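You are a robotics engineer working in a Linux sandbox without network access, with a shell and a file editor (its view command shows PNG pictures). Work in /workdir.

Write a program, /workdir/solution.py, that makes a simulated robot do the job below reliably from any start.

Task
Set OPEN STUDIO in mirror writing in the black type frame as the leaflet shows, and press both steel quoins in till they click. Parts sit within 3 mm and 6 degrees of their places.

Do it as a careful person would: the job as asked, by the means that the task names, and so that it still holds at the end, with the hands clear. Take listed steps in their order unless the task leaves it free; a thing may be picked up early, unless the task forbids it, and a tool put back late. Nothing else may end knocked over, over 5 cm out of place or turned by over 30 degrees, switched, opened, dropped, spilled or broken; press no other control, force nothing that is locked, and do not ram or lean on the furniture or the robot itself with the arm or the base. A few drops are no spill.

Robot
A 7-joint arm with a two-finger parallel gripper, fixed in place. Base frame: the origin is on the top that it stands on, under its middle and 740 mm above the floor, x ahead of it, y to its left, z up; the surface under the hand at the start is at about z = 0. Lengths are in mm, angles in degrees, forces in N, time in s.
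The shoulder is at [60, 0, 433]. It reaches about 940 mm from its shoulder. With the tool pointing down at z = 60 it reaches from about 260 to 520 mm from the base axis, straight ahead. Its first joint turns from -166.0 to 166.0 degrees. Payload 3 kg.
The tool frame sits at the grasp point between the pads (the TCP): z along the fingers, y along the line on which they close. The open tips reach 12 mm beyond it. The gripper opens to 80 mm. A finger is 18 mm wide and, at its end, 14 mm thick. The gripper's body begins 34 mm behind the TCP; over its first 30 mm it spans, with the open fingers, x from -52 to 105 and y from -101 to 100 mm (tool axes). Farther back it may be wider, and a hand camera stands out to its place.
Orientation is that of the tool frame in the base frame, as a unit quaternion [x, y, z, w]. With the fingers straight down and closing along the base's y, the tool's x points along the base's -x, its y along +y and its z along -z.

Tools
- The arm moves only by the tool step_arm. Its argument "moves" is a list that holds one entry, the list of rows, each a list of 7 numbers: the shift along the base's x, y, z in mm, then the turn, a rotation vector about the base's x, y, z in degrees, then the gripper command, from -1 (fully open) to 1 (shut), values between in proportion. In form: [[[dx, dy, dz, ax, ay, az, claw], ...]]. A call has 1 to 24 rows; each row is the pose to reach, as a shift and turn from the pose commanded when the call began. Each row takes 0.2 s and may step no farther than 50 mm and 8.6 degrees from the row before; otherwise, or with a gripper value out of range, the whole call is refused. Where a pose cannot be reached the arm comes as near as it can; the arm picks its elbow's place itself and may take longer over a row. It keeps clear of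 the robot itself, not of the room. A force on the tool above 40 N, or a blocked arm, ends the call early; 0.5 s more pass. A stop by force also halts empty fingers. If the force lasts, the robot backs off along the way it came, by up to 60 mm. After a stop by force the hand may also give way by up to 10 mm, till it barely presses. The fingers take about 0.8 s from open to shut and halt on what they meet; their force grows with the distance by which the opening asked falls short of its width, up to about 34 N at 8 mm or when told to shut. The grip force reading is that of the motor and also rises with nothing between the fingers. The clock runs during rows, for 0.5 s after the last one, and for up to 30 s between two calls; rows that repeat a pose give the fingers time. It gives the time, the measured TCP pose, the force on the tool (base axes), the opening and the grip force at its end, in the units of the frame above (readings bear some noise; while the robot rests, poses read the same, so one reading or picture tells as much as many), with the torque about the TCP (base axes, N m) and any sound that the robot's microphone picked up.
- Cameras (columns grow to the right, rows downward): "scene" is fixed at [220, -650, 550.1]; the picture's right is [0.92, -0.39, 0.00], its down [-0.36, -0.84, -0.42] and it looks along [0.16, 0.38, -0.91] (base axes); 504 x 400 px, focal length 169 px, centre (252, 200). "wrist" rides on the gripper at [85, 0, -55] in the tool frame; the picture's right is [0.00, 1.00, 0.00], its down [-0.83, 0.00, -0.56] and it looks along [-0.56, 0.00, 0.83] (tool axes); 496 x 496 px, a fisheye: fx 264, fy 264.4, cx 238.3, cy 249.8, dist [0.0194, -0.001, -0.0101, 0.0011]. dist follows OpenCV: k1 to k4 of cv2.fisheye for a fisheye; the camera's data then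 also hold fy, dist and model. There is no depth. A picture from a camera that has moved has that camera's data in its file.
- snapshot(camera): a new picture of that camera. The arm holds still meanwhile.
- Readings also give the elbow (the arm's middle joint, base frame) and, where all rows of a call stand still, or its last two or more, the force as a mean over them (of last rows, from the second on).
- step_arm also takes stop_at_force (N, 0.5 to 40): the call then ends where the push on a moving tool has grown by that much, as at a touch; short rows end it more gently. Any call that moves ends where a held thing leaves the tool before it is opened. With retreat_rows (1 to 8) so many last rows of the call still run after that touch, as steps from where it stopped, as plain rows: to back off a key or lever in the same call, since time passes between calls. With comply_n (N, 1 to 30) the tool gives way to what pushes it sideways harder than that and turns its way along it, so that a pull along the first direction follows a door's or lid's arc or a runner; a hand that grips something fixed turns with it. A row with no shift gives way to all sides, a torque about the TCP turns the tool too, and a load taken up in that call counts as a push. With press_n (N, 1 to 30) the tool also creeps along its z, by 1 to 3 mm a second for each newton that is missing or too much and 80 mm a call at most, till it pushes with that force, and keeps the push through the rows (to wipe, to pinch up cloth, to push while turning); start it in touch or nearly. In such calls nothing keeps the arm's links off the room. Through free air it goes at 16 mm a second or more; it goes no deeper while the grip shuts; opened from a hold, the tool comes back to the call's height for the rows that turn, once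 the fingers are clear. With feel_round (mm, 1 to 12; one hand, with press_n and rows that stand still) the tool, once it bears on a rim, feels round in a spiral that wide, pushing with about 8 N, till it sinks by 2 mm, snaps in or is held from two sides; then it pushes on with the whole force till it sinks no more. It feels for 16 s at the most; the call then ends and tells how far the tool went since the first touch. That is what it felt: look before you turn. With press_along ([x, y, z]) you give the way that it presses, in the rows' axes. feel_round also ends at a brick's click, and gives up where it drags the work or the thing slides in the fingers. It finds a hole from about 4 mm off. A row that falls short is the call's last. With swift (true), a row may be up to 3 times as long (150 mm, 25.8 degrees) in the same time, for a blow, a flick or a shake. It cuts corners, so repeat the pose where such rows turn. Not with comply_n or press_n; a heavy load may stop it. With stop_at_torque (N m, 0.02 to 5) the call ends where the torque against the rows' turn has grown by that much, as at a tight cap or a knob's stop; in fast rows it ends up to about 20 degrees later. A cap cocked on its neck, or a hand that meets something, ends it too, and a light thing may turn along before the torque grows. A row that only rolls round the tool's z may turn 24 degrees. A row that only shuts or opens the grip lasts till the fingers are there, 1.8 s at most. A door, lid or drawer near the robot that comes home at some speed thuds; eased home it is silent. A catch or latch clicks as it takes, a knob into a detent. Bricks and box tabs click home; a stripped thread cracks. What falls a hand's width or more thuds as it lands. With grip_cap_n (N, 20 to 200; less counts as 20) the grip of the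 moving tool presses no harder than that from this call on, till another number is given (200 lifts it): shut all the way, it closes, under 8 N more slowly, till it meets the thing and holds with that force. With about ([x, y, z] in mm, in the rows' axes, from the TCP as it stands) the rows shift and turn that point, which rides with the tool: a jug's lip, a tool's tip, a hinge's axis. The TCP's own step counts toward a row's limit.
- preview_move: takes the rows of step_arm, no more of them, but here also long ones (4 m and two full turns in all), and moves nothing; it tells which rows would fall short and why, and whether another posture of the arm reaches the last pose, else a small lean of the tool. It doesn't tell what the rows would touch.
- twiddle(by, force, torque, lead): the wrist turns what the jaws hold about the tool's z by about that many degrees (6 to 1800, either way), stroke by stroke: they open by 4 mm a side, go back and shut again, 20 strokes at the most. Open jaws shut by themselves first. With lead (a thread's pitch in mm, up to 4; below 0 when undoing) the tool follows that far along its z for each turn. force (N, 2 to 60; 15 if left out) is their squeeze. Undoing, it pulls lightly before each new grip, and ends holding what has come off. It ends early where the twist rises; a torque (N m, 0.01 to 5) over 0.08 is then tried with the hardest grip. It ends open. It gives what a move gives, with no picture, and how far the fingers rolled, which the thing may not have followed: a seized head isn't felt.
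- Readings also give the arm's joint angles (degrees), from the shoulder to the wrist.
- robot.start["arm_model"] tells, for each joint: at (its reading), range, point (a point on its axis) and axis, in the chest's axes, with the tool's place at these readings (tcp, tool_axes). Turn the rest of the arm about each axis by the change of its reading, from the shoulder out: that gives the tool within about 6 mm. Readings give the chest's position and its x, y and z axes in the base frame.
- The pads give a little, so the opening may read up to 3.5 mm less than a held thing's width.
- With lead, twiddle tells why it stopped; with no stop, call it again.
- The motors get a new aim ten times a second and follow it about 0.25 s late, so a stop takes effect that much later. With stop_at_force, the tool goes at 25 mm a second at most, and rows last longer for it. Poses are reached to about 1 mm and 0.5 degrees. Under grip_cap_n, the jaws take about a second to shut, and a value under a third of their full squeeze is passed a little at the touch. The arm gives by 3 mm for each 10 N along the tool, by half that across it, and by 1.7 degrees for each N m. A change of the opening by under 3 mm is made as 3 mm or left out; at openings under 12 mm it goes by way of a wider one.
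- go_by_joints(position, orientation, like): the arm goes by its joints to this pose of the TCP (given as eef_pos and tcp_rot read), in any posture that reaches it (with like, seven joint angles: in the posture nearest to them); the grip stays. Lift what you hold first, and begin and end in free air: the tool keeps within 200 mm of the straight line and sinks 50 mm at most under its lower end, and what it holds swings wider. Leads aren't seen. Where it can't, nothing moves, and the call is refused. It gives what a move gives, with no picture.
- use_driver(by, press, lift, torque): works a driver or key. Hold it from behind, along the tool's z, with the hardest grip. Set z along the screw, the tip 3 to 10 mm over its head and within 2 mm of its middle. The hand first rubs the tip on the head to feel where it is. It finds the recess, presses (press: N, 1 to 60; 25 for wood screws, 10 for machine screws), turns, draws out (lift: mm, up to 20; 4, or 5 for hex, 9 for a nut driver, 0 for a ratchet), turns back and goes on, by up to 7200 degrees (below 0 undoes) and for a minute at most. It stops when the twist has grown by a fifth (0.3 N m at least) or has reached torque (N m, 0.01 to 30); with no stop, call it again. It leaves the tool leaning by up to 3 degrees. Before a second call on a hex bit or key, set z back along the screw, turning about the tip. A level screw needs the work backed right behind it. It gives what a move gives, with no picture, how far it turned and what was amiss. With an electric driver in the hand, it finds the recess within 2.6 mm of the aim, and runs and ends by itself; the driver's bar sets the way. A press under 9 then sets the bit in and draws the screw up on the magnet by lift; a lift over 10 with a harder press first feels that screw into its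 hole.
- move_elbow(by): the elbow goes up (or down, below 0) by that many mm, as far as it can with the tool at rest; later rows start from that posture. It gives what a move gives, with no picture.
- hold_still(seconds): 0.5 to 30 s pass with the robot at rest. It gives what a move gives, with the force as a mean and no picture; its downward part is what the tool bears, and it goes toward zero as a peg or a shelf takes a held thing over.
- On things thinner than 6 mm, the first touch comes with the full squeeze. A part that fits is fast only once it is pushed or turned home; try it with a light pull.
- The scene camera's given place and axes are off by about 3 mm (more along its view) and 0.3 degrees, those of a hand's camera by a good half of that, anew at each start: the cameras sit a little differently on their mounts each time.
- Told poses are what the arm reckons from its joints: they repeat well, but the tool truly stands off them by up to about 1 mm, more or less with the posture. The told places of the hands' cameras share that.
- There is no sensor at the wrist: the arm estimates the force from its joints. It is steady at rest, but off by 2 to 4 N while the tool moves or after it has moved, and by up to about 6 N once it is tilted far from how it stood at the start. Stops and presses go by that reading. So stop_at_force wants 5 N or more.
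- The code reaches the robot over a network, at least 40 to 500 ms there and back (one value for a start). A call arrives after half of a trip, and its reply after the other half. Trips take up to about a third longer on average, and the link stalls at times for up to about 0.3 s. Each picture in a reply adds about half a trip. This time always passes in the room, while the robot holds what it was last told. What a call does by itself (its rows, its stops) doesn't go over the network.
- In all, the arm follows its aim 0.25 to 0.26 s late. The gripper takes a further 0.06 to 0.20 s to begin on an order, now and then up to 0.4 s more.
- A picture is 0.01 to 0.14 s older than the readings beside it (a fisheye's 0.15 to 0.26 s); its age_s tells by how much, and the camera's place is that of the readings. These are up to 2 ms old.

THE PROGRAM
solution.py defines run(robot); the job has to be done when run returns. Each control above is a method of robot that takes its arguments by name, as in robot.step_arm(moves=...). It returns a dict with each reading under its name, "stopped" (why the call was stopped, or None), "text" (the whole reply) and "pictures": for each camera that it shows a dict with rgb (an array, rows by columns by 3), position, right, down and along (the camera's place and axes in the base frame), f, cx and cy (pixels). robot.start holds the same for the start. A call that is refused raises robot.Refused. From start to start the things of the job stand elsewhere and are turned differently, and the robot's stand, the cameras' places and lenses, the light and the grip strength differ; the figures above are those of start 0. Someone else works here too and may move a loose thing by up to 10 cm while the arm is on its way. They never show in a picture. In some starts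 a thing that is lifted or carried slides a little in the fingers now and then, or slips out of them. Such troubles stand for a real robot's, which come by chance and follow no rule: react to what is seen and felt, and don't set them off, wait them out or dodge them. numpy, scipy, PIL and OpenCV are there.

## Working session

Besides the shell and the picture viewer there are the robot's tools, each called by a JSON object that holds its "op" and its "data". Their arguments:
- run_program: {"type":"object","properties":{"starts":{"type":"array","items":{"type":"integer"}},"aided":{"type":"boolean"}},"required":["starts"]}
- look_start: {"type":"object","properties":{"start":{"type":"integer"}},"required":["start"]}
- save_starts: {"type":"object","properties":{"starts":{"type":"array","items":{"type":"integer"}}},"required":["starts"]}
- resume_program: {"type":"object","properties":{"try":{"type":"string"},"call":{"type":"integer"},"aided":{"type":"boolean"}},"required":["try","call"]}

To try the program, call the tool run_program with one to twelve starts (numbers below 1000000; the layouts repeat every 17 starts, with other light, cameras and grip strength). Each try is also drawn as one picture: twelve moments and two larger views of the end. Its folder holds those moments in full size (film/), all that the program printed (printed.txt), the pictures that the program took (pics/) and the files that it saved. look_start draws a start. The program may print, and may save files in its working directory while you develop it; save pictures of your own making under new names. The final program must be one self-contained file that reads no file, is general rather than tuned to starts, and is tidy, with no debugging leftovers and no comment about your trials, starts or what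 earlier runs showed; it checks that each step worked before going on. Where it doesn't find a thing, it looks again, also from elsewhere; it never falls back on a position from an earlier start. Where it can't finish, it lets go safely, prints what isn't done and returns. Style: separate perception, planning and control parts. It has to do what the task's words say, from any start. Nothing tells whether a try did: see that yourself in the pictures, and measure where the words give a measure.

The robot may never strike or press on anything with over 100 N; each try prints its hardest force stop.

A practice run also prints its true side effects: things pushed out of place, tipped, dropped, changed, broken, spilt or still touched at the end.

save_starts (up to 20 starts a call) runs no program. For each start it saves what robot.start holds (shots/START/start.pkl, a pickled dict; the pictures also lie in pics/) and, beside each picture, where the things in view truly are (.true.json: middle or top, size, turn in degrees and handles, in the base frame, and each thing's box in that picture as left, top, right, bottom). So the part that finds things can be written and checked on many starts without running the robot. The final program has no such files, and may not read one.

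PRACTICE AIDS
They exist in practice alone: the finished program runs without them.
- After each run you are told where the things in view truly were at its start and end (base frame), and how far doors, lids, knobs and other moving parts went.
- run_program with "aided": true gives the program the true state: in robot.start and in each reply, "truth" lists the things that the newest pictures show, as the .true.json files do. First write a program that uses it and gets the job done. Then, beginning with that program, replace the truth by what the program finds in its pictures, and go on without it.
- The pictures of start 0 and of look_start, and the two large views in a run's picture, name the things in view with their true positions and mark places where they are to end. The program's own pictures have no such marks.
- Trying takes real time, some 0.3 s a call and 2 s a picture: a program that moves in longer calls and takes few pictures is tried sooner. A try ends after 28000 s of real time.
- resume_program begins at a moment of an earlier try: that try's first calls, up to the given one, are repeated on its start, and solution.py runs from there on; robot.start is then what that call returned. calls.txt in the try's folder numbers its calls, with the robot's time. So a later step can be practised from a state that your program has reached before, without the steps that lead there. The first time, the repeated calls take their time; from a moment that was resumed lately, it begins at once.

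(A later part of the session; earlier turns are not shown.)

```bash
cd /workdir; cat src/g_job.py
```

```text
# ======================================================================================
# Control: the job
# ======================================================================================

GUARD = 8.0   # a push that ends a careful move, in N
# Ever firmer presses for a quoin. The last ones go on to the arm's own limit of 40 N.
PRESSES = [dict(step=1.5, stop_at_force=22), dict(step=1.5, stop_at_force=33), dict(step=1.5),
           dict(step=3.5)]
OVERVIEW, SEARCH_HEIGHT = 340.0, 160.0
OVERRUN = 45.0   # how far the arm goes on after a part has left the fingers
STEPS_PER_PLACE = 30


class Job:
    def __init__(self, robot):
        self.robot, self.arm = robot, Arm(robot)
        self.places = lay_out()
        self.bench = None
        self.held = self.hold = self.grip = None   # the part in the hand, and how it is held

    # ---- getting about ----

    def travel(self, goal, *then, obstacles=None):
        """Go to a pose from which the arm can go on to the poses `then`. Gives False if there
        is no way. A contorted arm is first set right in free air, unless it carries a part."""
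        arm, plain = self.arm, in_reach(np.array([goal, *then]), PLANNED).all()
        if arm.contorted() and plain and self.bench and not self.held:
            for low, high in havens(arm.aim, goal, self.bench.obstacles())[:12]:
                if self.go(low):
                    arm.change_posture(high)
                    break
        return self.go(goal, then, obstacles)

    def go(self, goal, then=(), obstacles=None):
        """Take the first free route that the arm can follow. Gives False if there is none."""
        arm = self.arm
        obstacles = obstacles or self.bench.obstacles(without=self.held)
        load = load_boxes(self.held.kind, self.hold) if self.held else Boxes()
        for route in routes(arm.aim, goal, arm.opening, load, obstacles):
            if arm.can_follow([*route, *then]):
                arrived = arm.move(*route, step=25 if self.held else 40)
                self.check_hold()
                if not arrived:
                    self.rise(20)
                    raise Trouble("the arm did not get through")
                arm.raise_elbow()
                return True
        return False

    def visit(self, goals, obstacles=None):
        """Go to the first of some poses that can be reached and take a picture there."""
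        known = obstacles or self.bench.obstacles(without=self.held)
        free = (goal for goal in goals if clear(goal, FULL_OPENING, known, ROOMY))
        if any(self.travel(goal, obstacles=known) for goal in islice(free, 6)):
            return self.arm.look()
        return None

    def rise(self, height):
        self.arm.move(raised(self.arm.aim, height), step=15)
        self.check_hold()

    # ---- looking ----

    def survey(self):
        """Find the trays, the leaflet and the frame, calibrate the hand camera, find the parts."""
        self.rise(max(0.0, OVERVIEW - self.arm.pose[2, 3]))
        self.bench = next(filter(None, map(self.map_bench, filter(None, self.spot_trays()))), None)
        if not self.bench:
            raise Trouble("the trays, the frame or the leaflet were not found")
        self.calibrate()
        for tray, y in product(self.bench.trays, (40, -110)):
            self.search_at(apply(tray, (0, y, 0)), STOCK)
        for _ in range(8):
            if self.bench.missing():
                self.search_at(self.bench.next_spot(), self.bench.missing())

    def spot_trays(self):
        """Tries at finding the trays: with the scene camera, then looking round with the hand."""
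        yield find_trays([View(self.robot.start["pictures"]["scene"])])
        views = []
        for pose in lookouts(self.arm.pose):
            if self.travel(pose, obstacles=STAND.grown(4)):
                views.append(self.arm.look())
                yield find_trays(views)

    def map_bench(self, trays):
        """The trays, the leaflet and the frame as seen from high above them, or None."""
        middle = between(trays)
        rough = STAND.grown(4) + TABLE + BACKGROUND.at(middle @ make_pose((0, 125, 0)))
        goals = [tool_pose(apply(middle, (0, y, OVERVIEW)), yaw_of(middle) + 90 + turn)
                 for turn, y in product((0, 30, -30, 60, -60), (0, 40))]
        for first in range(0, len(goals), 2):
            view = self.visit(goals[first:], rough)
            if view:
                fitted = [fit_pose([view], tray_shape, tray, ON_TABLE, reaches=TRAY_REACHES)
                          for tray in trays]
                trays = [fit.pose if fit.support > 0.4 else tray
                         for fit, tray in zip(fitted, trays)]
                leaflet, frame = find_leaflet(view, trays), find_frame(view, middle[:3, 3])
                if min(leaflet.support, frame.support) > 0.5:
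                    return Bench(trays, leaflet.pose, frame.pose)
        return None

    def look_round(self, point, heights, aside=0.0):
        """Views of a point from up to four sides, with the tool `aside` from it."""
        now = twist_of(self.arm.pose)
        heading = bearing_of(tool_pose(point)) - TWIST_MIDDLE
        twists = sorted((-135, -45, 45, 135),
                        key=lambda twist: (abs(twist - now) > 45, twist * np.sign(now)))
        views = [self.visit([tool_pose((*point[:2], z), heading - twist) @ make_pose((aside, 0, 0))
                             for z in heights]) for twist in twists]
        return [view for view in views if view]

    def calibrate(self):
        """Look at the frame from four sides to find how the hand camera sits on its mount."""
        arm, bench = self.arm, self.bench
        for heights in ((90, 120, 160), (130, 170)):
            views = self.look_round(bench.frame[:3, 3], heights)
            if len(views) > 1:
                mount, frame, support = calibrate_mount(views, bench.frame)
                if support > 0.5:
                    arm.mount, arm.gain, bench.frame = mount, balance_white(views, frame), frame
                    return
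            self.find_frame_again()
        raise Trouble("the hand camera could not be calibrated")

    def find_frame_again(self):
        bench = self.bench
        for height in (240, 300):
            view = self.visit(viewpoints(bench.frame[:3, 3], height, self.arm.pose))
            if view:
                fit = find_frame(view, bench.frame[:3, 3], bench.furniture())
                if fit.support > 0.5:
                    bench.move_frame(fit.pose)
                    return
        raise Trouble("the frame was lost from sight")

    def inspect_frame(self):
        """A picture from where the hand is, to which the frame's pose is refitted."""
        view = self.arm.look(2.5 if self.held else 0)
        if not self.bench.track_frame(view):
            self.find_frame_again()
            raise Trouble("the frame was not where it had been")
        return view

    def search_at(self, point, kinds, focus=None):
        """Look down on a point for parts of some kinds. Gives the known parts seen there."""
        view = self.visit(viewpoints(point, SEARCH_HEIGHT, self.arm.pose))
        if not view:
            return []
        self.bench.track_trays(view)
        confirmed = self.bench.review(view, focus)
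        self.bench.discover(view, kinds)
        return confirmed

    def look_again(self, part):
        """Look at a part from elsewhere, and forget it if it does not show there."""
        bench = self.bench
        if part in bench.parts:
            confirmed = self.search_at(part.pose[:3, 3], bench.missing(), part)
            if part in bench.parts and part not in confirmed:
                bench.forget(part)

    def find(self, kind):
        """Look for a missing part where it was last seen, then around there, then everywhere."""
        bench = self.bench
        for attempt in range(40):
            self.arm.set_opening(FULL_OPENING)
            if attempt % 8 == 0:
                for fallen in set(bench.missing()) & set(bench.last_seen):
                    self.rescue(fallen, (15, 35, -10, 55, 0)[attempt // 8])
            else:
                self.search_at(bench.next_spot(), bench.missing())
            if kind not in bench.missing():
                return
        raise Missing(f"no {kind} part was found")

    def verify(self, part):
        """See where a part lies now that it has been handled."""
        bench = self.bench
        view = self.inspect_frame() if bench.in_frame(part.pose[:3, 3]) else self.arm.look()
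        if part not in bench.review(view, part):
            self.look_again(part)

    # ---- handling parts ----

    def check_hold(self):
        arm, part = self.arm, self.held
        if part and ("left" in (arm.reply["stopped"] or "") or arm.opening < self.grip.width - 5):
            way = (arm.pose - arm.came_from)[:3, 3]
            overrun = unit(way) * min(OVERRUN, np.hypot(*way[:2]))
            part.pose, self.held = make_pose(-overrun) @ arm.pose @ inverse(self.hold), None
            self.bench.forget(part)
            self.rise(HOVER)
            raise Trouble(f"the {part.kind} part slipped out")

    def approach(self, part, options):
        """Hover over a part, ready for the first grip that `options` gives and the arm can reach,
        and see that the part is still there. Gives that grip, or None if there is none."""
        arm, bench, tried = self.arm, self.bench, None
        for _ in range(4):
            for grip in islice(untried_first(part, options()), 8):
                arm.set_opening(grip.opening)
                if self.travel(grip.above(part.pose, HOVER), grip.at(part.pose)):
                    break
            else:
                return None
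            before = part.pose
            if part not in bench.review(arm.look(), part):
                self.look_again(part)
                raise Trouble(f"the {part.kind} part was not where it had been")
            free = can_take(part.kind, part.pose, grip, bench.obstacles(without=part), SNUG)
            if distance(before, part.pose) < 6 and (grip is tried or free and not arm.contorted()):
                return grip
            tried = grip
        raise Trouble(f"the {part.kind} part could not be approached")

    def take(self, part, options):
        """Pick a part up. Gives False if none of the grips from `options` can be made."""
        grip = self.approach(part, options)
        if grip:
            self.grasp(part, grip)
        return bool(grip)

    def grasp(self, part, grip):
        """Come down on a part, shut the fingers on it and lift it."""
        arm = self.arm
        arm.move(grip.above(part.pose, NEAR), step=10)
        if not arm.move(grip.at(part.pose), step=4, stop_at_force=GUARD):
            arm.move(grip.above(part.pose, HOVER), step=10)
            part.failed += (grip.hold,)
            raise Trouble(f"the fingers met something beside the {part.kind} part")
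        arm.set_opening(0)
        widest = grip.opening - 4 if grip.skew else grip.width + 1.5
        if not grip.width - 4 < arm.opening < widest:
            arm.set_opening(grip.opening)
            arm.move(grip.above(part.pose, HOVER), step=10)
            self.bench.forget(part)
            raise Trouble(f"the grip on the {part.kind} part failed")
        error = (inverse(grip.at(part.pose)) @ arm.pose)[:3, 3]
        self.held, self.grip, self.hold = part, grip, grip.hold @ make_pose(error * (1, 0, 1))
        arm.move(grip.above(part.pose, 1), grip.above(part.pose, CARRY), step=8)
        self.check_hold()

    def rescue(self, kind, aside):
        """Look for a part that may have fallen. If it lies askew, stand it upright on a tray."""
        arm, bench = self.arm, self.bench
        views = self.look_round(bench.last_seen[kind][:3, 3], (85, 110, 140, 180), aside)
        part = bench.locate_fallen(views, kind) if views else None
        if not part:
            return
        bench.parts.append(part)
        if bench.rests(part.pose):
            part.pose = bench.settled(part.pose)
            return
        try:
            for grip in islice(rescuing_grips(bench, part), 8):
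                arm.set_opening(grip.opening)
                if self.travel(grip.above(part.pose, HOVER), grip.at(part.pose)):
                    self.grasp(part, grip)
                    self.hold = toppling_hold(kind, grip)
                    self.put_aside()
                    break
        finally:
            if part in bench.parts and part is not self.held and not bench.rests(part.pose):
                bench.forget(part)

    def let_go(self):
        """Open the fingers, rise, and see where the part has come to lie."""
        arm, part = self.arm, self.held
        part.pose, self.held = self.bench.settled(arm.pose @ inverse(self.hold)), None
        arm.set_opening(self.grip.width + RELEASE)
        self.rise(HOVER)
        self.verify(part)

    def put_aside(self, place=None):
        """Put the held part down on a tray, so that it can be taken afresh for a place."""
        arm = self.arm
        poses = resting_poses(self.bench, self.held, self.hold, self.grip.width, place, arm.pose)
        for pose in islice(poses, 6):
            if self.travel(raised(pose @ self.hold, CARRY), pose @ self.hold):
                self.lower(raised(pose @ self.hold, -0.3))
                self.let_go()
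                return
        raise Trouble(f"there is no room to put the {self.held.kind} part down")

    def lower(self, pose):
        came = self.arm.move(pose, step=3, stop_at_force=GUARD)
        self.check_hold()
        return came

    def hover_over(self, place):
        """Carry the held part over its place and see how it sits in the fingers. Gives the way
        on which to set it down, or None if the hand has no room."""
        arm, bench, part = self.arm, self.bench, self.held

        def landing(hold, spares):
            return find_landing(bench, bench.obstacles(without=part), place, hold,
                                usable_setbacks(bench, part, place), spares)

        holds = sorted(holds_at_place(part.kind, self.hold),
                       key=lambda hold: effort(arm.pose, bench.frame @ place.home @ hold))
        for spare, hold in product((PLANNED, TIGHT), holds):
            way = landing(hold, [spare])
            if way and self.travel(raised(way[0], CARRY - NEAR), way[-1]):
                self.hold, part.pose = hold, arm.pose @ inverse(hold)
                fit = fit_held(self.inspect_frame(), part.kind, part.pose, self.grip.closing)
                self.hold = inverse(fit.pose) @ arm.pose
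                return landing(self.hold, (PLANNED, SNUG, TIGHT))
        return None

    def land(self, place):
        """Set the held part down in the frame. Gives False if the hand has no room for that."""
        arm, poses = self.arm, self.hover_over(place)
        if not poses:
            return False
        arm.move(poses[0], step=10)
        for before, pose in zip(poses, poses[1:]):
            if pose[2, 3] > before[2, 3] - 0.5:
                arm.move(pose, step=0.7, stop_at_force=6)
            elif not (self.lower(pose) or arm.clicked) and arm.pose[2, 3] > poses[-1][2, 3] + 3:
                self.rise(poses[0][2, 3] - arm.pose[2, 3])
                place.bumps += 1
                if place.bumps % 2 == 0:
                    return False
                raise Trouble(f"the {self.held.kind} part met something in the frame")
        self.let_go()
        return True

    def push_home(self, part, place):
        """Push a part to its place with the shut fingers. Gives False if they have no room."""
        arm = self.arm
        arm.set_opening(0)
        ways = pushes(self.bench, part, place, misplacement(self.bench, part, place)[0])
        ways.sort(key=lambda way: effort(arm.pose, way[0]) + 25 * lean_of(way[0]))
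        for start, end in ways:
            if self.travel(raised(start, NEAR), start, end):
                break
        else:
            return False
        place.pushed += 1
        if arm.move(start, step=4, stop_at_force=GUARD):
            back, begun = unit((start - end)[:3, 3]), arm.pose
            if distance(start, end) < 8 or arm.move(make_pose(3 * back) @ end, step=3,
                                                    stop_at_force=GUARD):
                arm.move(end, step=0.7, stop_at_force=6)
            part.pose = make_pose(-back * max(0.0, distance(begun, arm.pose) - 2)) @ part.pose
            arm.move(make_pose(2 * back) @ arm.aim)
        self.rise(HOVER)
        self.verify(part)
        return True

    def press_in(self, part, place):
        """Press a quoin down with the shut fingers, harder each time, until it clicks."""
        arm = self.arm
        arm.set_opening(0)
        for top in presses(self.bench, part, arm.pose):
            if self.travel(raised(top, NEAR), raised(top, -10)):
                break
        else:
            raise Trouble("there is no room to press the quoin")
        arm.move(raised(top, 4), step=4, stop_at_force=GUARD)
        for press in PRESSES:
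            if not arm.clicked:
                arm.move(raised(top, -24), **press)
                arm.move(raised(top, 4), step=4)
        self.rise(HOVER)
        self.verify(part)
        if not arm.clicked:
            place.steps += STEPS_PER_PLACE // 3
            raise Trouble("the quoin did not click")

    def make_room(self):
        """Pinch a rail and slide the frame to where the hand has room. Gives False if there is
        no such place."""
        arm, bench = self.arm, self.bench
        for start, end in islice(slides(bench, self.places), 8):
            arm.set_opening(RAIL_OPENING)
            if self.travel(raised(start, HOVER), start, end):
                break
        else:
            return False
        before = bench.frame
        self.inspect_frame()
        start, end = (bench.frame @ inverse(before) @ pose for pose in (start, end))
        arm.move(raised(start, NEAR), step=10)
        if arm.move(start, step=4, stop_at_force=GUARD):
            arm.set_opening(0)
            if abs(arm.opening - RAIL_WIDTH) < 4:
                pinched = arm.pose
                arm.move(end, step=3, stop_at_force=2 * GUARD)
                bench.move_frame(make_pose((*(arm.pose - pinched)[:2, 3], 0)) @ bench.frame)
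            arm.set_opening(RAIL_OPENING)
        self.rise(HOVER)
        self.inspect_frame()
        return True

    # ---- the sequence ----

    def advance(self, place):
        """Take the next step toward filling a place."""
        bench = self.bench
        if self.held:
            if self.held.kind != place.kind:
                self.put_aside()
            elif self.grip.closing != setting_axis(place.kind) or not self.land(place):
                self.held.failed += (self.grip.hold,)
                self.put_aside(place)
            return
        if cramped(bench, self.places, bench.frame) and self.make_room():
            return
        part = part_for(bench, place, self.places)
        if part is None or place.kind in bench.missing():
            self.find(place.kind)
        elif place.kind == QUOIN and is_home(bench, part, place):
            self.press_in(part, place)
        elif not (lined_up(bench, part, place) and self.push_home(part, place)):
            place.pushed = 0
            if self.take(part, lambda: direct_grips(bench, part, place, self.arm.pose)):
                return
            if not self.take(part, lambda: fetching_grips(bench, part)):
                self.look_again(part)
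                if part in bench.parts:   # it may lie askew, which a closer look will show
                    bench.forget(part)
                raise Trouble(f"the {part.kind} part cannot be reached")
            self.put_aside(place)

    def open_places(self):
        return [place for place in self.places if not is_done(self.bench, place)]

    def set_forme(self):
        """Fill the places in their order, and look the whole frame over at the end."""
        for _ in range(3):
            while self.open_places():
                place = self.open_places()[0]
                place.steps, self.arm.clicked = place.steps + 1, False
                try:
                    self.advance(place)
                except Missing:
                    raise
                except Trouble as trouble:
                    place.trouble = trouble
                place.locked |= self.arm.clicked
                seat(self.bench, place)
                if place.steps > STEPS_PER_PLACE and not is_done(self.bench, place):
                    raise Trouble(f"the {place.kind} part could not be set: {place.trouble}")
            self.arm.set_opening(FULL_OPENING)
            self.search_at(self.bench.frame[:3, 3], [])
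            if not self.open_places():
                return

    def withdraw(self):
        """Put down what the hand still holds and lift it clear."""
        if self.held:
            try:
                self.put_aside()
            except Trouble:
                if self.held:
                    self.lower(raised(self.arm.aim, -self.arm.aim[2, 3]))
                    self.arm.set_opening(self.grip.width + RELEASE)
                    self.held = None
        self.rise(max(0.0, SEARCH_HEIGHT - self.arm.pose[2, 3]))


def run(robot):
    job = Job(robot)
    try:
        job.survey()
        job.set_forme()
    except (Trouble, robot.Refused) as trouble:
        print(f"Stopped: {trouble}.")
    job.withdraw()
    undone = job.open_places() if job.bench else job.places
    print("Not done: " + ", ".join(place.kind for place in undone) if undone else
          "OPEN STUDIO is set and both quoins have clicked.")
```

```bash
cd /workdir; cat src/e_planning.py
```

```text
# ======================================================================================
# Planning: places, grips, landings and pushes
# ======================================================================================

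HOVER, CARRY, NEAR = 45.0, 38.0, 29.0   # heights over the work: to look, to carry, to slow down
RELEASE = 6.0                           # how far the fingers open to let go
RAIL_OPENING = RAIL_WIDTH + 14          # the fingers' opening around a rail of the frame
LOWEST_CAMERA = 22.0                    # how far the hand can lean its camera toward the table


@dataclass(eq=False)
class Place:
    """Where a part belongs, in the frame's axes. It is let go one of `setbacks` behind that,
    where the fingers have room, and one of `drops` above the bed. The last block of a line has
    `play` between its neighbour and the rail. The other fields record the work done there."""
    kind: str
    home: np.ndarray
    setbacks: tuple
    drops: tuple = (0,)
    play: float = 0.0
    steps: int = 0
    pushed: int = 0
    bumps: int = 0
    locked: bool = False
    trouble: object = None


def lay_out():
    """All places in the leaflet's order, each line packed to the right and to the far rail."""
    places, y = [], FRAME_INNER[1]
    for letters, spacer in LINES:
        x = FRAME_INNER[0]
        for kind in letters:
            home = make_pose((x - SIZE[kind][0] / 2, y - BLOCK_DEPTH / 2, BED))
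            places.append(Place(kind, home, (19, 25, 31, 36) if spacer == NARROW else (19, 21, 23)))
            x -= SIZE[kind][0]
        places[-1].play = x + FRAME_INNER[0]
        places[-1].setbacks += (46, 52, 58) if spacer == NARROW else ()
        y -= BLOCK_DEPTH + SIZE[spacer][1]
        home = make_pose((0, y + SIZE[spacer][1] / 2, BED))
        places.append(Place(spacer, home, (24, 32, 40, 48)) if spacer == NARROW else
                      Place(spacer, home, (2.5,), drops=(12.6, 14, 16)))
    middle = (y - FRAME_INNER[1]) / 2
    return places + [Place(QUOIN, make_pose((x, middle, BED)), (0.7, 0.7, -0.1, 1.5))
                     for x in (QUOIN_X, -QUOIN_X)]


def misplacement(bench, part, place):
    """How far a part lies from a place, along the frame's axes, and by how much it is turned."""
    error = inverse(bench.frame @ place.home) @ part.pose
    return error[:3, 3], wrap(yaw_of(error), 180 if part.kind in REVERSIBLE else 360)


def is_home(bench, part, place):
    """Whether a part lies at a place. Until it has been pushed twice, it must lie very near."""
    (x, y, z), turn = misplacement(bench, part, place)
    slack = 4.0 if place.kind == QUOIN else (1.0, 1.5, 2.6)[min(place.pushed, 2)]
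    return (part.kind == place.kind and abs(x + place.play / 2) < 3 and -slack < y < 4
            and abs(z) < 3 and abs(turn) < 4)


def is_done(bench, place):
    return (any(is_home(bench, part, place) for part in bench.parts)
            and (place.locked or place.kind != QUOIN))


def seat(bench, place):
    """Take the part that lies at a finished place to lie just so."""
    for part in bench.parts:
        if is_done(bench, place) and is_home(bench, part, place):
            flip = 180 * round(yaw_of(inverse(bench.frame) @ part.pose) / 180)
            part.pose = bench.frame @ place.home @ make_pose((-place.play / 2, 0, 0), flip)
            part.seated = True


def lined_up(bench, part, place):
    """Whether a part lies behind its place so that a push may bring it there."""
    (x, y, z), turn = misplacement(bench, part, place)
    return (place.kind != QUOIN and place.pushed < 3 and abs(z) < 2 and abs(turn) < 8
            and -max(place.setbacks) - 6 < y < 4 and -3 < x + place.play / 2 < 4)


def part_for(bench, place, places):
    """The part to go on with for a place: one that is in the frame, else from the left first."""
    spare = [part for part in bench.parts if part.kind == place.kind
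             and not any(is_home(bench, part, other) for other in places if other is not place)]
    return min(spare, default=None, key=lambda part: (not bench.in_frame(part.pose[:3, 3]),
                                                      distance(part.pose, bench.trays[0])))


@dataclass
class Grip:
    """`hold` is the tool's pose in the part's axes, `closing` the axis that the fingers close
    along. Closing from `opening` draws the part by `drag` along the tool's y and turns it by
    `skew`. A leaning hand comes and goes straight from above or, if `slanting`, along its axis."""
    hold: np.ndarray
    closing: int
    width: float
    opening: float
    drag: float
    skew: float
    slanting: bool
    cost: float

    def at(self, pose):
        return pose @ make_pose(yaw=self.skew) @ self.hold @ make_pose((0, self.drag, 0))

    def above(self, pose, height):
        at = self.at(pose)
        way = at[:3, 2] / at[2, 2] if self.slanting else np.array([0, 0, 1])
        return make_pose(height * way) @ at


def fingertip_pose(point, heading, lean):
    """The tool's pose with the fingertips over a point and their lowest edge at its height."""
    tilt = np.radians(abs(lean))
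    pose = tool_pose(point, heading, lean)
    pose[:3, 3] += (*(-6 * pose[:2, 2]), FINGER_TIP * np.cos(tilt) + FINGER_HALF * np.sin(tilt))
    return pose


def setting_axis(kind):
    """The axis across which a part is held in the frame, where the fingers have room."""
    return 0 if kind == QUOIN else 1


@cache
def grips(kind, for_setting):
    """Ways to take a part, the plainest first. For setting it, the hand is upright and the
    fingers close where the frame has room for them."""
    size = SIZE[kind]
    heights = {3.5: 0, 8: 80, 12: 400} if kind in TYPE else {3.5: 0, 8: 80}
    if for_setting:
        axes, leans, skews = [setting_axis(kind)], (0, -15, 15, -30, 30), [0]
        heights = {WIDE: {11: 0}, QUOIN: {8: 0}}.get(kind, heights)
        shifts = (-3.5, 3.5) if kind == "I" else (0,)
    else:
        axes = [axis for axis in (0, 1) if size[axis] < 60]
        leans, skews = (0, -15, 15, -30, -38, -44, -49), (0, -18, 18, -32, 32, -42, 42)
        shifts = (0, -30, 30) if kind in SPACERS else (0,)
    found = []
    for axis, side, lean, height, shift, skew, drag, play in product(
            axes, (0, 180), leans, heights, shifts, skews, (0, -6, 6, -12, 12), (7, 3)):
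        slant = np.radians(abs(skew))
        span = size[axis] / np.cos(slant) + 2 * FINGER_HALF * np.tan(slant)
        on_faces = span * np.sin(slant) + 2 * FINGER_HALF * np.cos(slant) < size[1 - axis]
        opening = span + 2 * (abs(drag) + play)
        if opening <= FULL_OPENING and (not skew or on_faces and not drag):
            hold = fingertip_pose((shift, 0, height), side + 90 * (1 - axis), lean)
            cost = ((25 if for_setting else 8) * abs(lean) + heights[height] + 5 * abs(shift)
                    + 25 * abs(drag) + 25 * abs(skew) - 50 * play)
            found += [Grip(hold, axis, size[axis], opening, drag, skew, slanting, cost + slanting)
                      for slanting in {False, lean != 0}]
    return sorted(found, key=lambda grip: grip.cost)


def column(pose, height):
    """Poses on the way straight up from a pose."""
    return np.array([raised(pose, z) for z in np.linspace(0, height, 4)])


def load_boxes(kind, hold):
    """A held part in the tool's axes, just clear of the surface that it stands on."""
    return solid(kind).at(inverse(hold) @ make_pose((0, 0, 0.8)))


def can_take(kind, pose, grip, obstacles, spare):
    way = np.array([grip.above(pose, height) for height in np.linspace(0, HOVER, 7)])
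    return (clear(way, grip.opening, obstacles, spare)
            and clear(way, grip.width, obstacles, min(spare, SNUG), load_boxes(kind, grip.hold)))


def landing_way(place, setback, drop):
    """The way down to the bed, as x and z from the place. A block comes down beside its
    neighbour and slides up to it. The last of a line first does so above the rail, to make room,
    and sinks through the middle of its gap; from far behind, it lines up on the rail instead."""
    if place.kind not in TYPE:
        return [(0, NEAR), (0, drop)]
    middle = -place.play / 2
    if not place.play:
        return [(-4, NEAR), (-4, 1), (0.3, 1), (0, 0)]
    if setback > BLOCK_DEPTH:
        return [(2, NEAR), (2, 1), (-place.play - 0.3, 1), (middle - 0.3, 0)]
    return [(-4, NEAR), (-4, 16), (0.3, 16), (middle, 16), (middle, 1), (0, 1), (middle / 3, 0)]


def pushes(bench, part, place, shift):
    """Pairs of tool poses at which the shut fingers begin and end the push of a part that lies
    at `shift` from its place; those with the most room, or none."""
    obstacles, goal = bench.obstacles(without=part), bench.frame @ place.home
    tips = RAIL_TOP - BED + 1.5 if part.kind in TYPE else 8
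    back = -SIZE[part.kind][1] / 2
    ways = [[goal @ fingertip_pose((shift[0], y + back - behind, tips), heading, lean)
             for y in (shift[1] - 2, 0.5)]
            for behind, headings, leans in ((FINGER_HALF, (90, 270), [0]),
                                            (FINGER_THICKNESS, (0, 180), (0, -15, 15, -30, 30)))
            for heading, lean in product(headings, leans)]
    for spare in (PLANNED, SNUG, TIGHT):
        free = [(start, end) for start, end in ways
                if clear(column(start, NEAR), 0, obstacles, spare)
                and clear(make_pose(-2.5 * goal[:3, 1]) @ end, 0, obstacles, min(spare, SNUG))]
        if free:
            break
    return free


def usable_setbacks(bench, part, place):
    """The setbacks from which a part can be pushed on to its place; after a bump, the next
    one comes first."""
    usable = [setback for setback in place.setbacks if place.kind == QUOIN
              or pushes(bench, part, place, (-place.play / 2, -setback))]
    return list(np.roll(usable, -place.bumps))


def find_landing(bench, obstacles, place, hold, setbacks, spares):
    """Tool poses that set down a part held so, as near its place as the hand has room, or None."""
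    closing, centred = setting_axis(place.kind), hold.copy()
    centred[closing, 3] = 0   # the pads centre a part; a seen offset is the arm's own error
    for drop, spare, setback in product(place.drops, spares, setbacks):
        way = [bench.frame @ place.home @ make_pose((x, -setback, z))
               for x, z in landing_way(place, setback, drop)]
        if clear(column(way[-1] @ centred, CARRY - drop), SIZE[place.kind][closing] + RELEASE,
                 obstacles, spare):
            return [pose @ hold for pose in way]
    return None


def holds_at_place(kind, hold):
    """The same hold with the part's axes either way round, where that makes no difference."""
    return [make_pose(yaw=yaw) @ hold for yaw in ((0, 180) if kind in REVERSIBLE else (0,))]


def landing_grips(bench, part, place):
    """The grips with which a part can be set down for a place, each with its tool poses there."""
    obstacles, setbacks = bench.obstacles(without=part), usable_setbacks(bench, part, place)
    candidates = grips(part.kind, for_setting=True)
    holds = {grip.hold.tobytes(): grip.hold for grip in candidates}
    for spare in (PLANNED, SNUG):
        landings = {key: [way[-1] for either in holds_at_place(part.kind, hold) if
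                          (way := find_landing(bench, obstacles, place, either, setbacks, [spare]))]
                    for key, hold in holds.items()}
        if any(landings.values()):
            break
    return [(grip, poses) for grip in candidates if (poses := landings[grip.hold.tobytes()])]


def cramped(bench, places, frame):
    """Whether the hand would lack room to fill all places with the frame at this pose."""
    trial = copy(bench)
    trial.frame, trial.parts = frame, []
    for place in places:
        part = Part(place.kind, frame @ place.home @ make_pose((-place.play / 2, 0, 0)))
        if not is_done(bench, place) and not landing_grips(trial, part, place):
            return True
        trial.parts.append(part)
    return False


def slides(bench, places):
    """Pairs of tool poses between which the fingers, pinching a rail, slide the frame to where
    the hand has room; the shortest first."""
    around, obstacles = bench.surroundings(), bench.obstacles()
    a, b = FRAME_INNER + RAIL_WIDTH / 2
    pinches = [bench.frame @ fingertip_pose((x, y, BED + 3), heading + side, lean)
               for lean in (0, -15, 15) for side in (0, 180)
               for x, y, heading in ((0, b, 0), (0, -b, 0), (a, 0, 90), (-a, 0, 90))]
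    pinches = [pinch for pinch in pinches
               if clear(column(pinch, HOVER), RAIL_OPENING, obstacles, PLANNED)]
    for length, heading in product(range(16, 113, 8), range(0, 360, 20)):
        way = make_pose(yaw=heading)[:3, 0]
        shifts = np.array([make_pose(gone * way) for gone in range(8, length + 1, 8)])
        if not fits(raised(shifts @ bench.frame, 1), FRAME_WALLS.grown((2, 2, 0)), around) or any(
                cramped(bench, places, shift @ bench.frame) for shift in shifts[-2:]):
            continue
        for pinch in pinches:
            if clear([*shifts @ pinch, *column(shifts[-1] @ pinch, HOVER)], RAIL_OPENING, around,
                     PLANNED):
                yield pinch, shifts[-1] @ pinch


def setting_grips(kind, pose, landings, obstacles, current, spare):
    """Those of the landing grips that take a part at `pose`, the best first."""
    def cost(option):
        grip, poses = option
        at = grip.at(pose)
        return grip.cost + effort(current, at) / 3 + min(effort(at, landing) for landing in poses)

    return (grip for grip, _ in sorted(landings, key=cost)
            if can_take(kind, pose, grip, obstacles, spare))


def direct_grips(bench, part, place, current):
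    """Grips that take a part where it lies and can set it at its place, the best first."""
    return setting_grips(part.kind, part.pose, landing_grips(bench, part, place),
                         bench.obstacles(without=part), current, PLANNED)


def fetching_grips(bench, part):
    """Any grips that take a part, the plainest first."""
    obstacles = bench.obstacles(without=part)
    ranked = sorted(grips(part.kind, for_setting=False),
                    key=lambda grip: grip.cost + strain(grip.at(part.pose)))
    return (grip for spare, grip in product((PLANNED, SNUG, TIGHT), ranked)
            if can_take(part.kind, part.pose, grip, obstacles, spare))


def rescuing_grips(bench, part):
    """Grips that take a part which lies askew; first those that can well stand it upright."""
    size, obstacles, found = SIZE[part.kind], bench.obstacles(without=part), []
    shifts = (0, -30, 30, -60, 60) if part.kind in SPACERS else (0, -8, 8)
    for axis, side, lean, back, shift, play in product((0, 1), (0, 180), range(-45, 91, 5),
                                                       (0, 4, 8, 12, 15), shifts, (7, 4, 2)):
        middle = np.array([shift * axis, shift * (1 - axis), size[2] / 2])
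        hold = tool_pose(middle, side + 90 * (1 - axis), lean) @ make_pose((0, 0, -back))
        at, opening = part.pose @ hold, size[axis] + 2 * play
        teeter = max(0, lean - LOWEST_CAMERA) / np.degrees(np.arctan2(size[1 - axis], size[2]))
        cost = (lean_of(at) ** 2 / 4 + strain(at) + 1500 * teeter ** 2 + 3 * abs(lean) + 20 * back
                + 800 * abs(shift) / size[1 - axis] - 50 * play)
        if opening <= FULL_OPENING:
            found.append(Grip(hold, axis, size[axis], opening, 0, 0, False, cost))
    found.sort(key=lambda grip: grip.cost)
    return (grip for spare, grip in product((PLANNED, TIGHT), found)
            if clear(column(grip.at(part.pose), HOVER), grip.opening, obstacles, spare)
            and fits(raised(toppling_hold(part.kind, grip), -1), hand_boxes(0, PLANNED), TABLE))


def toppling_hold(kind, grip):
    """The tool's pose in the axes of the upright part at which to let it go. Where the hand
    cannot lean that far, the part is left on an edge, from which it topples onto its foot, or
    else back onto its side, but in the open."""
    toward = unit(grip.hold[:3, 0] * (1, 1, 0))
    excess = max(0.0, np.degrees(np.arcsin(-grip.hold[2, 0])) - LOWEST_CAMERA)
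    edge = make_pose(-toward * SIZE[kind] / 2)
    return edge @ turned(excess * np.cross(toward, (0, 0, 1))) @ inverse(edge) @ grip.hold


def untried_first(part, options):
    """Grips in their order, but those last that have already failed on this part."""
    def failures(grip):
        return sum(np.array_equal(grip.hold, hold) for hold in part.failed)

    return sorted(islice(options, 30), key=failures) if part.failed else options


def free_spots(bench, kind, obstacles, step, margin):
    """Poses on the trays, `step` apart, at which a part has a margin all round."""
    spots = range(-90, 91, step)
    poses = np.array([tray @ make_pose((x, y, TRAY_FLOOR), yaw)
                      for tray, x, y, yaw in product(bench.trays, spots, spots, range(0, 360, 30))])
    room = solid(kind).at(make_pose((0, 0, 1))).grown((margin, margin, 0))
    return poses[~room.at(poses).overlaps(obstacles)]


def resting_poses(bench, part, hold, width, place, current):
    """Free poses on the trays to put a held part down at, the nearest first. With a place, first
    come those from which it can well be set there."""
    obstacles = bench.obstacles(without=part)
    landings = [option for option in landing_grips(bench, part, place)
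                if not option[0].drag] if place else []
    demands = [(30, 10, ROOMY), (30, 10, 2 * PLANNED), (15, 5, 2 * PLANNED)] if landings else []
    for step, margin, spare in demands + [(30, 10, None), (15, 3, None)]:
        spots = free_spots(bench, part.kind, obstacles, step, margin)
        for pose in sorted(spots, key=lambda pose: effort(current, pose @ hold)):
            if clear(column(pose @ hold, CARRY), width + RELEASE, obstacles, PLANNED) and (
                    spare is None
                    or any(setting_grips(part.kind, pose, landings, obstacles, current, spare))):
                yield pose


def presses(bench, part, current):
    """Tool poses at which the shut fingers touch the middle of a quoin's top, the best first."""
    tops = [part.pose @ fingertip_pose((0, 0, SIZE[QUOIN][2]), heading, lean)
            for heading, lean in product(range(0, 360, 45), (0, -10, 10))]
    tops.sort(key=lambda top: effort(current, top) + 25 * lean_of(top))
    obstacles = bench.obstacles(without=part)
    return (top for spare, top in product((PLANNED, TIGHT), tops)
            if clear(column(raised(top, -1), NEAR), 0, obstacles, spare))
```

```bash
cd /workdir; cat src/c_bench.py src/f_control.py; cat dev/d2.py; cat dev/hooks.py
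```

```text
# ======================================================================================
# Perception: what is known about the bench
# ======================================================================================

@dataclass(eq=False)
class Part:
    kind: str
    pose: np.ndarray
    quality: float = 1.0
    seated: bool = False   # at its place, where only a clear shift counts
    failed: tuple = ()     # holds in which it could not be taken or set down

    def body(self):
        return solid(self.kind).at(self.pose)


class Bench:
    """Where the trays, the leaflet, the frame and the loose parts were last seen. `looks` counts
    for each of some `spots` how often it was in view; the fewer, the more it is worth a look."""

    def __init__(self, trays, leaflet, frame):
        self.trays, self.leaflet, self.frame = trays, leaflet, frame
        self.parts, self.last_seen = [], {}
        grid = product(range(-480, 481, 40), range(-280, 121, 40), [TYPE_HEIGHT])
        spots = apply(between(trays), list(grid))
        self.spots = spots[~STAND.grown(10).hide(np.array([0, 0, 3000]), spots)]
        off_tray = [abs(apply(inverse(tray), self.spots)[:, :2]).max(1) for tray in trays]
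        self.looks = np.min(off_tray, 0) / 300

    def in_frame(self, point):
        return (abs(apply(inverse(self.frame), point)[:2]) < FRAME_INNER).all()

    def floor(self, point):
        """The height of the surface under a point."""
        if self.in_frame(point):
            return BED
        on_tray = any((abs(apply(inverse(t), point)[:2]) < TRAY_HALF).all() for t in self.trays)
        return TRAY_FLOOR if on_tray else 0.0

    def bodies(self, without=None):
        return sum((part.body() for part in self.parts if part is not without), Boxes())

    def furniture(self):
        return STAND + BACKGROUND.at(self.leaflet)

    def obstacles(self, without=None):
        return (STAND.grown(4) + BACKGROUND.at(self.leaflet) + TABLE + TRAY_BODY.at(self.trays)
                + FRAME_BODY.at(self.frame) + self.bodies(without))

    def surroundings(self):
        """All that stands around the frame."""
        loose = [part.body() for part in self.parts if not self.in_frame(part.pose[:3, 3])]
        return sum(loose, STAND.grown(4) + BACKGROUND.at(self.leaflet) + TRAY_BODY.at(self.trays))

    def missing(self):
        return list(STOCK - Counter(part.kind for part in self.parts))

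    def move_frame(self, pose):
        """Take a new pose of the frame; what lies in it goes along."""
        for part in self.parts:
            if self.in_frame(part.pose[:3, 3]):
                part.pose = pose @ inverse(self.frame) @ part.pose
        self.frame = pose

    def track_frame(self, view):
        """Refit the frame in a close view. Gives False if the view shows that it is not there."""
        hiders = self.furniture() + self.bodies()
        fit = fit_pose([view], frame_shape, self.frame, ON_TABLE, hiders)
        if fit.support > 0.5:
            self.move_frame(fit.pose)
        return max(fit.support, fit.agreeing) > 0.5 or fit.seen < 0.25

    def track_trays(self, view):
        """Take a new pose for a tray that a view clearly shows to have moved."""
        hiders = self.furniture() + self.bodies()
        for index, tray in enumerate(self.trays):
            fit = fit_pose([view], tray_shape, tray, ON_TABLE, hiders, (16, *TRAY_REACHES))
            if fit.support > 0.85 and fit.seen > 0.5 and distance(fit.pose, tray) > 7:
                self.trays[index] = fit.pose

    def judge(self, view, kind, guess, hiders, span):
        """A part fitted near a guess, and that fit."""
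        fit = fit_part(view, kind, guess, hiders, span)
        pose = make_pose((*fit.pose[:2, 3], guess[2, 3]), yaw_of(fit.pose))
        return Part(kind, pose, fit.support * likeness(view, kind, fit.pose, hiders)), fit

    def review(self, view, focus=None):
        """Refit the part in focus and those that are close and well in view; look for those
        that are gone. Gives the parts that were where they had been."""
        confirmed, lost = [], []
        fixed = self.furniture() + FRAME_BODY.at(self.frame).grown(-1)
        for part in self.parts:
            slant = distance(part.pose, view.pose) / (view.eye[2] - TYPE_HEIGHT)
            if slant > 1.3 and part is not focus:
                continue
            hiders = fixed + self.bodies(without=part).grown(-1.5)
            seen = edges_in_view(view, part_shape(part.kind), part.pose, hiders)[1]
            if seen < (0.4 if part is focus else 0.6):
                continue
            found, fit = self.judge(view, part.kind, part.pose, hiders, (4, 4, 0))
            if found.quality > 0.35 or (part is focus and fit.support > 0.65):
                if not part.seated or distance(found.pose, part.pose) > 4.5:
                    part.pose, part.seated = found.pose, False
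                part.quality = max(found.quality, part.quality)
                confirmed.append(part)
            elif fit.support < 0.65 and seen > 0.6:
                lost.append(part)
        for part in lost:
            self.forget(part)
        if lost:
            self.discover(view, self.missing())
        return confirmed

    def locate_fallen(self, views, kind):
        """A missing part at any tilt near where it was last seen, or None."""
        hiders = self.furniture() + (FRAME_BODY.at(self.frame) + self.bodies()).grown(-1)
        solids = TABLE + FRAME_WALLS.at(self.frame) + self.bodies()

        def has_room(pose, slack):
            return not solid(kind).grown(-slack).at(pose).overlaps(solids).any()

        finds, point = [], self.last_seen[kind][:3, 3]
        for guesses, refine in ((guess_tilted(views, kind, point), fit_tilted),
                                (guess_toppled(views, kind, point), fit_toppled)):
            for guess in islice((guess for guess in guesses if has_room(guess, 6)), 30):
                fit, alike = refine(views, kind, guess, hiders)
                if fit.seen > 0.5 and has_room(fit.pose, 3):
                    finds.append(Part(kind, fit.pose, fit.support * alike))
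        return max((part for part in finds if part.quality > 0.5), default=None,
                   key=lambda part: part.quality)

    def rests(self, pose):
        """Whether a part at this pose stands on the surface under it."""
        return (pose[2, 2] > np.cos(np.radians(5))
                and abs(pose[2, 3] - self.floor(pose[:3, 3])) < 2.5)

    def settled(self, pose):
        """The upright pose on the surface under a pose."""
        return make_pose((*pose[:2, 3], self.floor(pose[:3, 3])), yaw_of(pose))

    def forget(self, part):
        """Drop a part that is not where it was; unless that is old news, search from there on."""
        self.parts.remove(part)
        if part.kind not in self.last_seen or distance(self.last_seen[part.kind], part.pose) > 20:
            away = np.hypot(*(self.spots - part.pose[:3, 3])[:, :2].T)
            self.looks = np.where(away < 150, away / 150 - 1, self.looks)
        self.last_seen[part.kind] = part.pose

    def next_spot(self):
        """The spot that is most worth a look."""
        index = np.argmin(self.looks)
        self.looks[index] += 1
        return self.spots[index]

    def discover(self, view, kinds):
        """Look for parts of these kinds all over a view; better finds replace worse ones."""
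        finds, hiders = [], self.furniture()
        self.looks += np.all([view.shows(self.spots + (x, y, 0), hiders)
                              for x, y in product((-30, 30), repeat=2)], 0) & (
            np.hypot(*(self.spots - view.eye)[:, :2].T) < view.eye[2])
        for kind, top in guess_parts(view, kinds, hiders):
            point = top[:3, 3]
            for _ in range(2):
                floor = self.floor(point)
                point = view.eye + (top[:3, 3] - view.eye) * (
                    (floor + min(SIZE[kind][2], 21.5) - view.eye[2]) / (top[2, 3] - view.eye[2]))
            for flip in (0, 180) if kind in NEARLY_REVERSIBLE else (0,):
                guess = make_pose((*point[:2], floor), yaw_of(top) + flip)
                span = (24, 7, 0) if kind in SPACERS else (4, 4, 0)
                part, fit = self.judge(view, kind, guess, hiders, span)
                if kind in NEARLY_REVERSIBLE:   # in doubt, it lies the way it did, or the tray does
                    turn = yaw_of(part.pose) - yaw_of(self.last_seen.get(kind, self.trays[0]))
                    part.quality += NEARLY_REVERSIBLE[kind] * (abs(wrap(turn)) < 90)
                if part.quality > 0.55 and fit.seen > 0.8:
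                    finds.append(part)
        known, self.parts = self.parts, []
        for part in sorted(known + finds, key=lambda part: -part.quality):
            core = part.body().grown(-2.5)
            others = self.bodies() + FRAME_WALLS.at(self.frame)
            if part.kind in self.missing() and not core.overlaps(others).any():
                self.parts.append(part)


# ======================================================================================
# Control: the arm
# ======================================================================================

class Trouble(Exception):
    """A step did not work."""


class Missing(Trouble):
    """A part is nowhere to be seen."""


class Arm:
    """Moves the tool along poses and keeps the latest readings. The rows of a call count from
    the commanded pose, `aim`; the joints stick a little, so the measured one scatters about it."""
    ROWS = 20

    def __init__(self, robot):
        self.robot = robot
        self.mount, self.gain = np.zeros(6), np.ones(3)
        self.clicked, self.pose = False, None
        self.read(robot.start)
        self.aim, self.claw = self.pose, -1.0

    def read(self, reply):
        self.reply, self.came_from = reply, self.pose
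        self.pose = make_pose(reply["eef_pos"])
        self.pose[:3, :3] = Rotation.from_quat(reply["tcp_rot"]).as_matrix()
        self.opening = reply["gripper_width"]
        self.clicked |= any(sound in str(reply.get("heard")) for sound in ("snap", "click"))

    def rows(self, poses):
        turns = rotvec_of(poses[:, :3, :3] @ self.aim[:3, :3].T)
        for before, turn in zip(turns, turns[1:]):   # keep the sense of a turn beyond a half
            if np.linalg.norm(turn - before) > 180:
                turn -= 360 * unit(turn)
        claws = np.full((len(poses), 1), self.claw)
        return [np.hstack([poses[:, :3, 3] - self.aim[:3, 3], turns, claws]).tolist()]

    def follow(self, poses, **guard):
        """Go through poses that lie a row apart. Gives whether the arm came through."""
        for first in range(0, len(poses), self.ROWS):
            chunk = np.array(poses[first:first + self.ROWS])
            self.read(self.robot.step_arm(moves=self.rows(chunk), **guard))
            error = inverse(chunk[-1]) @ self.pose
            if (self.reply["stopped"] or np.linalg.norm(error[:3, 3]) > 5
                    or np.linalg.norm(rotvec_of(error)) > 1.5):
                self.aim = self.pose
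                return False
            trust = 0.25 if np.linalg.norm(chunk[-1, :3, 3] - self.aim[:3, 3]) > 10 else 0.0
            self.aim = chunk[-1] @ turned(trust * rotvec_of(error), trust * error[:3, 3])
        return True

    def legs(self, corners, step, turn=7.5):
        return [glide(a, b, step, turn) for a, b in zip([self.aim, *corners], corners)]

    def move(self, *corners, step=40, **guard):
        """Go straight from corner to corner, with a short rest at each."""
        return self.follow([pose for leg in self.legs(corners, step) for pose in (*leg, leg[-1])],
                           **guard)

    def can_follow(self, corners):
        rows = self.rows(np.concatenate(self.legs(corners, 400, 100)))
        return not self.robot.preview_move(moves=rows).get("would fall short")

    def raise_elbow(self):
        """Turning the tool swings the elbow aside; bring it back over the line of the arm."""
        bearing = make_pose(SHOULDER, bearing_of(self.pose))
        if abs(apply(inverse(bearing), self.reply["elbow"])[1]) > 25:
            self.read(self.robot.move_elbow(by=300))

    def contorted(self):
        """Whether the upper arm or the forearm has rolled over, as a long turn may make it."""
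        return max(abs(self.reply["joint angles"][joint]) for joint in (2, 4)) > 115

    def change_posture(self, pose):
        """Swing by the joints to a pose in the plain posture, if the arm can."""
        with suppress(self.robot.Refused):
            self.read(self.robot.go_by_joints(
                position=pose[:3, 3].tolist(), like=plain_posture(pose),
                orientation=Rotation.from_matrix(pose[:3, :3]).as_quat().tolist()))
            self.aim = self.pose

    def set_opening(self, opening):
        self.claw = float(np.clip(1 - 2 * opening / FULL_OPENING, -1, 1))
        self.follow([self.aim] * 2)

    def look(self, spare=0.0):
        """A picture from the hand camera. The hand is masked, but for `spare` mm at the pads."""
        picture = self.robot.snapshot(camera="wrist")["pictures"]["wrist"]
        hand = (PALM + finger_boxes(self.opening + 2 * spare)).grown(1.5).at(self.pose)
        return View(picture, self.mount, hand, self.gain)
exec(open('/workdir/dev/p1.py').read().split("if __name__")[0])
rng=np.random.default_rng(int(sys.argv[1]))
for L in map(int,sys.argv[2:]):
    B=layout(L); m=between(B.trays); print('L',L,'real cramped',cramped(B,lay_out(),B.frame))
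    for y in (-70,-40,-15,10):
        res=[]; t0=time.time(); n=0
        while len(res)<5 and n<300:
            n+=1; f=m@make_pose((rng.uniform(-20,20),y,0),rng.choice([0,rng.uniform(0,360),rng.uniform(0,360)]))
            if FRAME_BODY.at(raised(f,.5)).grown((3,3,0)).overlaps(TRAY_BODY.at(B.trays)+B.bodies()+B.furniture()).any(): continue
            B.frame=f; P=lay_out(); t=time.time()
            r='-' if not cramped(B,P,f) else next(('%.0f'%distance(a,b) for a,b in slides(B,P)),'NONE')
            res.append('%d:%s(%.0fs)'%(yaw_of(inverse(m)@f),r,time.time()-t))
        print('L',L,'y',y,' '.join(res),flush=True)
import pickle,time,traceback,sys
np.set_printoptions(suppress=True,linewidth=250,precision=2)
_f=open("dev.txt","w"); LOG=[]; JOB=[None]; NCALL=[0]
def note(*a): _f.write(" ".join(map(str,a))+"\n"); _f.flush()
f3=lambda M:'(%.1f,%.1f,%.1f|%.1f)'%(*M[:3,3],yaw_of(M))
f6=lambda M:'(%.1f,%.1f,%.1f|%.1f,%.1f,%.1f)'%(*M[:3,3],*rotvec_of(M))
v3=lambda p:'%.1f,%.1f,%.1f'%tuple(p)
KNOWN=('stopped','text','clock','eef_pos','tcp_rot','wrist_force','wrist_torque','gripper_width','grasp_force','joint angles','elbow','truth','pictures','chest position','chest axes',"joints allow a turn about the tool's z of",'mean force','stops so far')
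class Spy:
    def __init__(s,r): s._r=r; s.start=r.start; s.Refused=r.Refused
    def __getattr__(s,n):
        def call(**k):
            r=getattr(s._r,n)(**k); NCALL[0]+=1; j=JOB[0]
            if n=='snapshot':
                b=j.bench
                LOG.append(dict(n=NCALL[0],tag=sys._getframe(2).f_code.co_name+'/'+sys._getframe(3).f_code.co_name,pic=r['pictures'][k['camera']],pose=j.arm.pose,w=j.arm.opening,truth=r.get('truth'),mount=j.arm.mount,gain=j.arm.gain,
                    held=j.held and (j.held.kind,j.hold,j.grip.closing),grip=j.held and vars(j.grip),places=[(p.pushed,p.locked) for p in j.places],
                    bench=b and dict(trays=b.trays,leaflet=b.leaflet,frame=b.frame,parts=[(p.kind,p.pose,p.quality) for p in b.parts])))
                note(NCALL[0],' snap',len(LOG)-1,LOG[-1]['tag'])
            elif n=='preview_move':
                if r.get('would fall short'): note(NCALL[0],' PREVIEW',r['text'][:100].replace('\n',' '))
            else:
                p=np.array(r['eef_pos']); F=np.array(r['wrist_force']); w=''
                if j.bench is not None:
                    q=apply(inverse(j.bench.frame),p)
                    if np.hypot(*q[:2])<130: p=q; F=j.bench.frame[:3,:3].T@F; w='F'
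                fr=sys._getframe(1)
                while not isinstance(fr.f_locals.get('self'),Job) and fr.f_back: fr=fr.f_back
                extra={a:b for a,b in r.items() if a not in KNOWN and not a.startswith('stopped in') and n!='move_elbow'}
                st=(r['stopped'] or '').replace("the force on the tool changed by as much as was asked; the commanded pose now lies on the row's line, as far along as the tool got",'GUARD')
                note(NCALL[0],' %.0fs'%r['clock'],fr.f_code.co_name if n=='step_arm' else n,w+v3(p),'f',v3(F),'w',r['gripper_width'],st and 'STOP '+st,extra and 'EXTRA '+str(extra) or '',np.round(r['joint angles']).astype(int).tolist() if fr.f_code.co_name in('travel','go') else '')
            return r
        return call
def _wrap(obj,name,show):
    old=obj[name] if isinstance(obj,dict) else getattr(obj,name)
    def new(*a,**k):
        r=old(*a,**k); show(r,*a,**k); return r
    obj.__setitem__(name,new) if isinstance(obj,dict) else setattr(obj,name,new)
def _held(r,v,kind,g,c):
    e=inverse(g)@r.pose; note('   SLID' if np.linalg.norm(e[:3,3])>2 or np.linalg.norm(rotvec_of(e))>2.5 or r.agreeing<.6 else '   held',kind,f6(e),'%.2f'%r.agreeing)
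_wrap(globals(),'fit_held',_held)
_wrap(globals(),'calibrate_mount',lambda r,v,f:note('   mount',r[0],f3(r[1]),'%.2f'%r[2],len(v)))
_wrap(globals(),'find_leaflet',lambda r,*a:note('   leaflet',f3(r.pose),'%.2f'%r.support))
_wrap(globals(),'find_frame',lambda r,*a:note('   frame',f3(r.pose),'%.2f'%r.support))
_wrap(Bench,'discover',lambda r,b,v,k:note('   discover missing',b.missing()))
_wrap(Bench,'forget',lambda r,b,p:note('   FORGET',p.kind,f3(p.pose)))
_wrap(Trouble,'__init__',lambda r,t,*a:note('TROUBLE',*a))
_mf=Bench.move_frame
def _move_frame(b,pose):
    e=inverse(b.frame)@pose
    if np.hypot(*e[:2,3])>1.2 or abs(yaw_of(e))>.5: note('   FRAMEMOVED',f3(e))
    _mf(b,pose)
Bench.move_frame=_move_frame
_rv=Bench.review
def _review(b,v,*a):
    old={p:p.pose for p in b.parts}; r=_rv(b,v,*a)
    note('   review',' '.join(p.kind[:2]+('F'+f3(inverse(b.frame)@p.pose) if b.in_frame(p.pose[:3,3]) else f3(inverse(old[p])@p.pose)) for p in r if distance(p.pose,JOB[0].arm.pose)<45 or distance(p.pose,old[p])>2)); return r
Bench.review=_review
_adv=Job.advance
def _advance(j,place):
    if place.steps==1: note('== place',j.places.index(place),place.kind,f3(place.home))
    _adv(j,place)
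Job.advance=_advance
_ap=Job.approach
def _approach(j,part,o):
    g=_ap(j,part,o)
    if g: note('   grip',part.kind,'lean %.0f drag %d skew %d axis %d h %.0f'%(np.degrees(np.arccos(min(1,-g.hold[2,2]))),g.drag,g.skew,g.closing,g.hold[2,3]))
    return g
Job.approach=_approach
_init=Job.__init__
def _jinit(j,robot):
    JOB[0]=j; _init(j,Spy(robot))
    if 'ST' in globals():
        b=ST['bench']; a=j.arm; a.mount=ST['mount']; a.gain=ST.get('gain',np.array([.96,.99,1.05]))
        j.bench=Bench(b['trays'],b['leaflet'],b['frame']); j.bench.parts=[Part(*p) for p in b['parts']]
        a.claw=1.0 if ST['held'] or ST['w']<1 else 1-ST['w']/40; j.survey=lambda:None
        for p,(n,k) in zip(j.places,ST.get('places',[(1,False)]*11)): p.pushed,p.locked=n,k
        if ST['held']:
            kind,j.hold,c=ST['held']; j.held=min((p for p in j.bench.parts if p.kind==kind),key=lambda p:distance(p.pose,a.pose))
            j.grip=Grip(**ST['grip']) if ST.get('grip') else grips(kind,True)[0]
Job.__init__=_jinit
_run=run
def run(robot):
    try: _run(robot)
    except Exception: note('CRASH',traceback.format_exc())
    finally:
        j=JOB[0]
        if j.bench: note('END',*['%s%s'%(p.kind[:2],f3(inverse(j.bench.frame)@p.pose)) for p in j.bench.parts])
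        pickle.dump(LOG,open('log.pkl','wb'))
```

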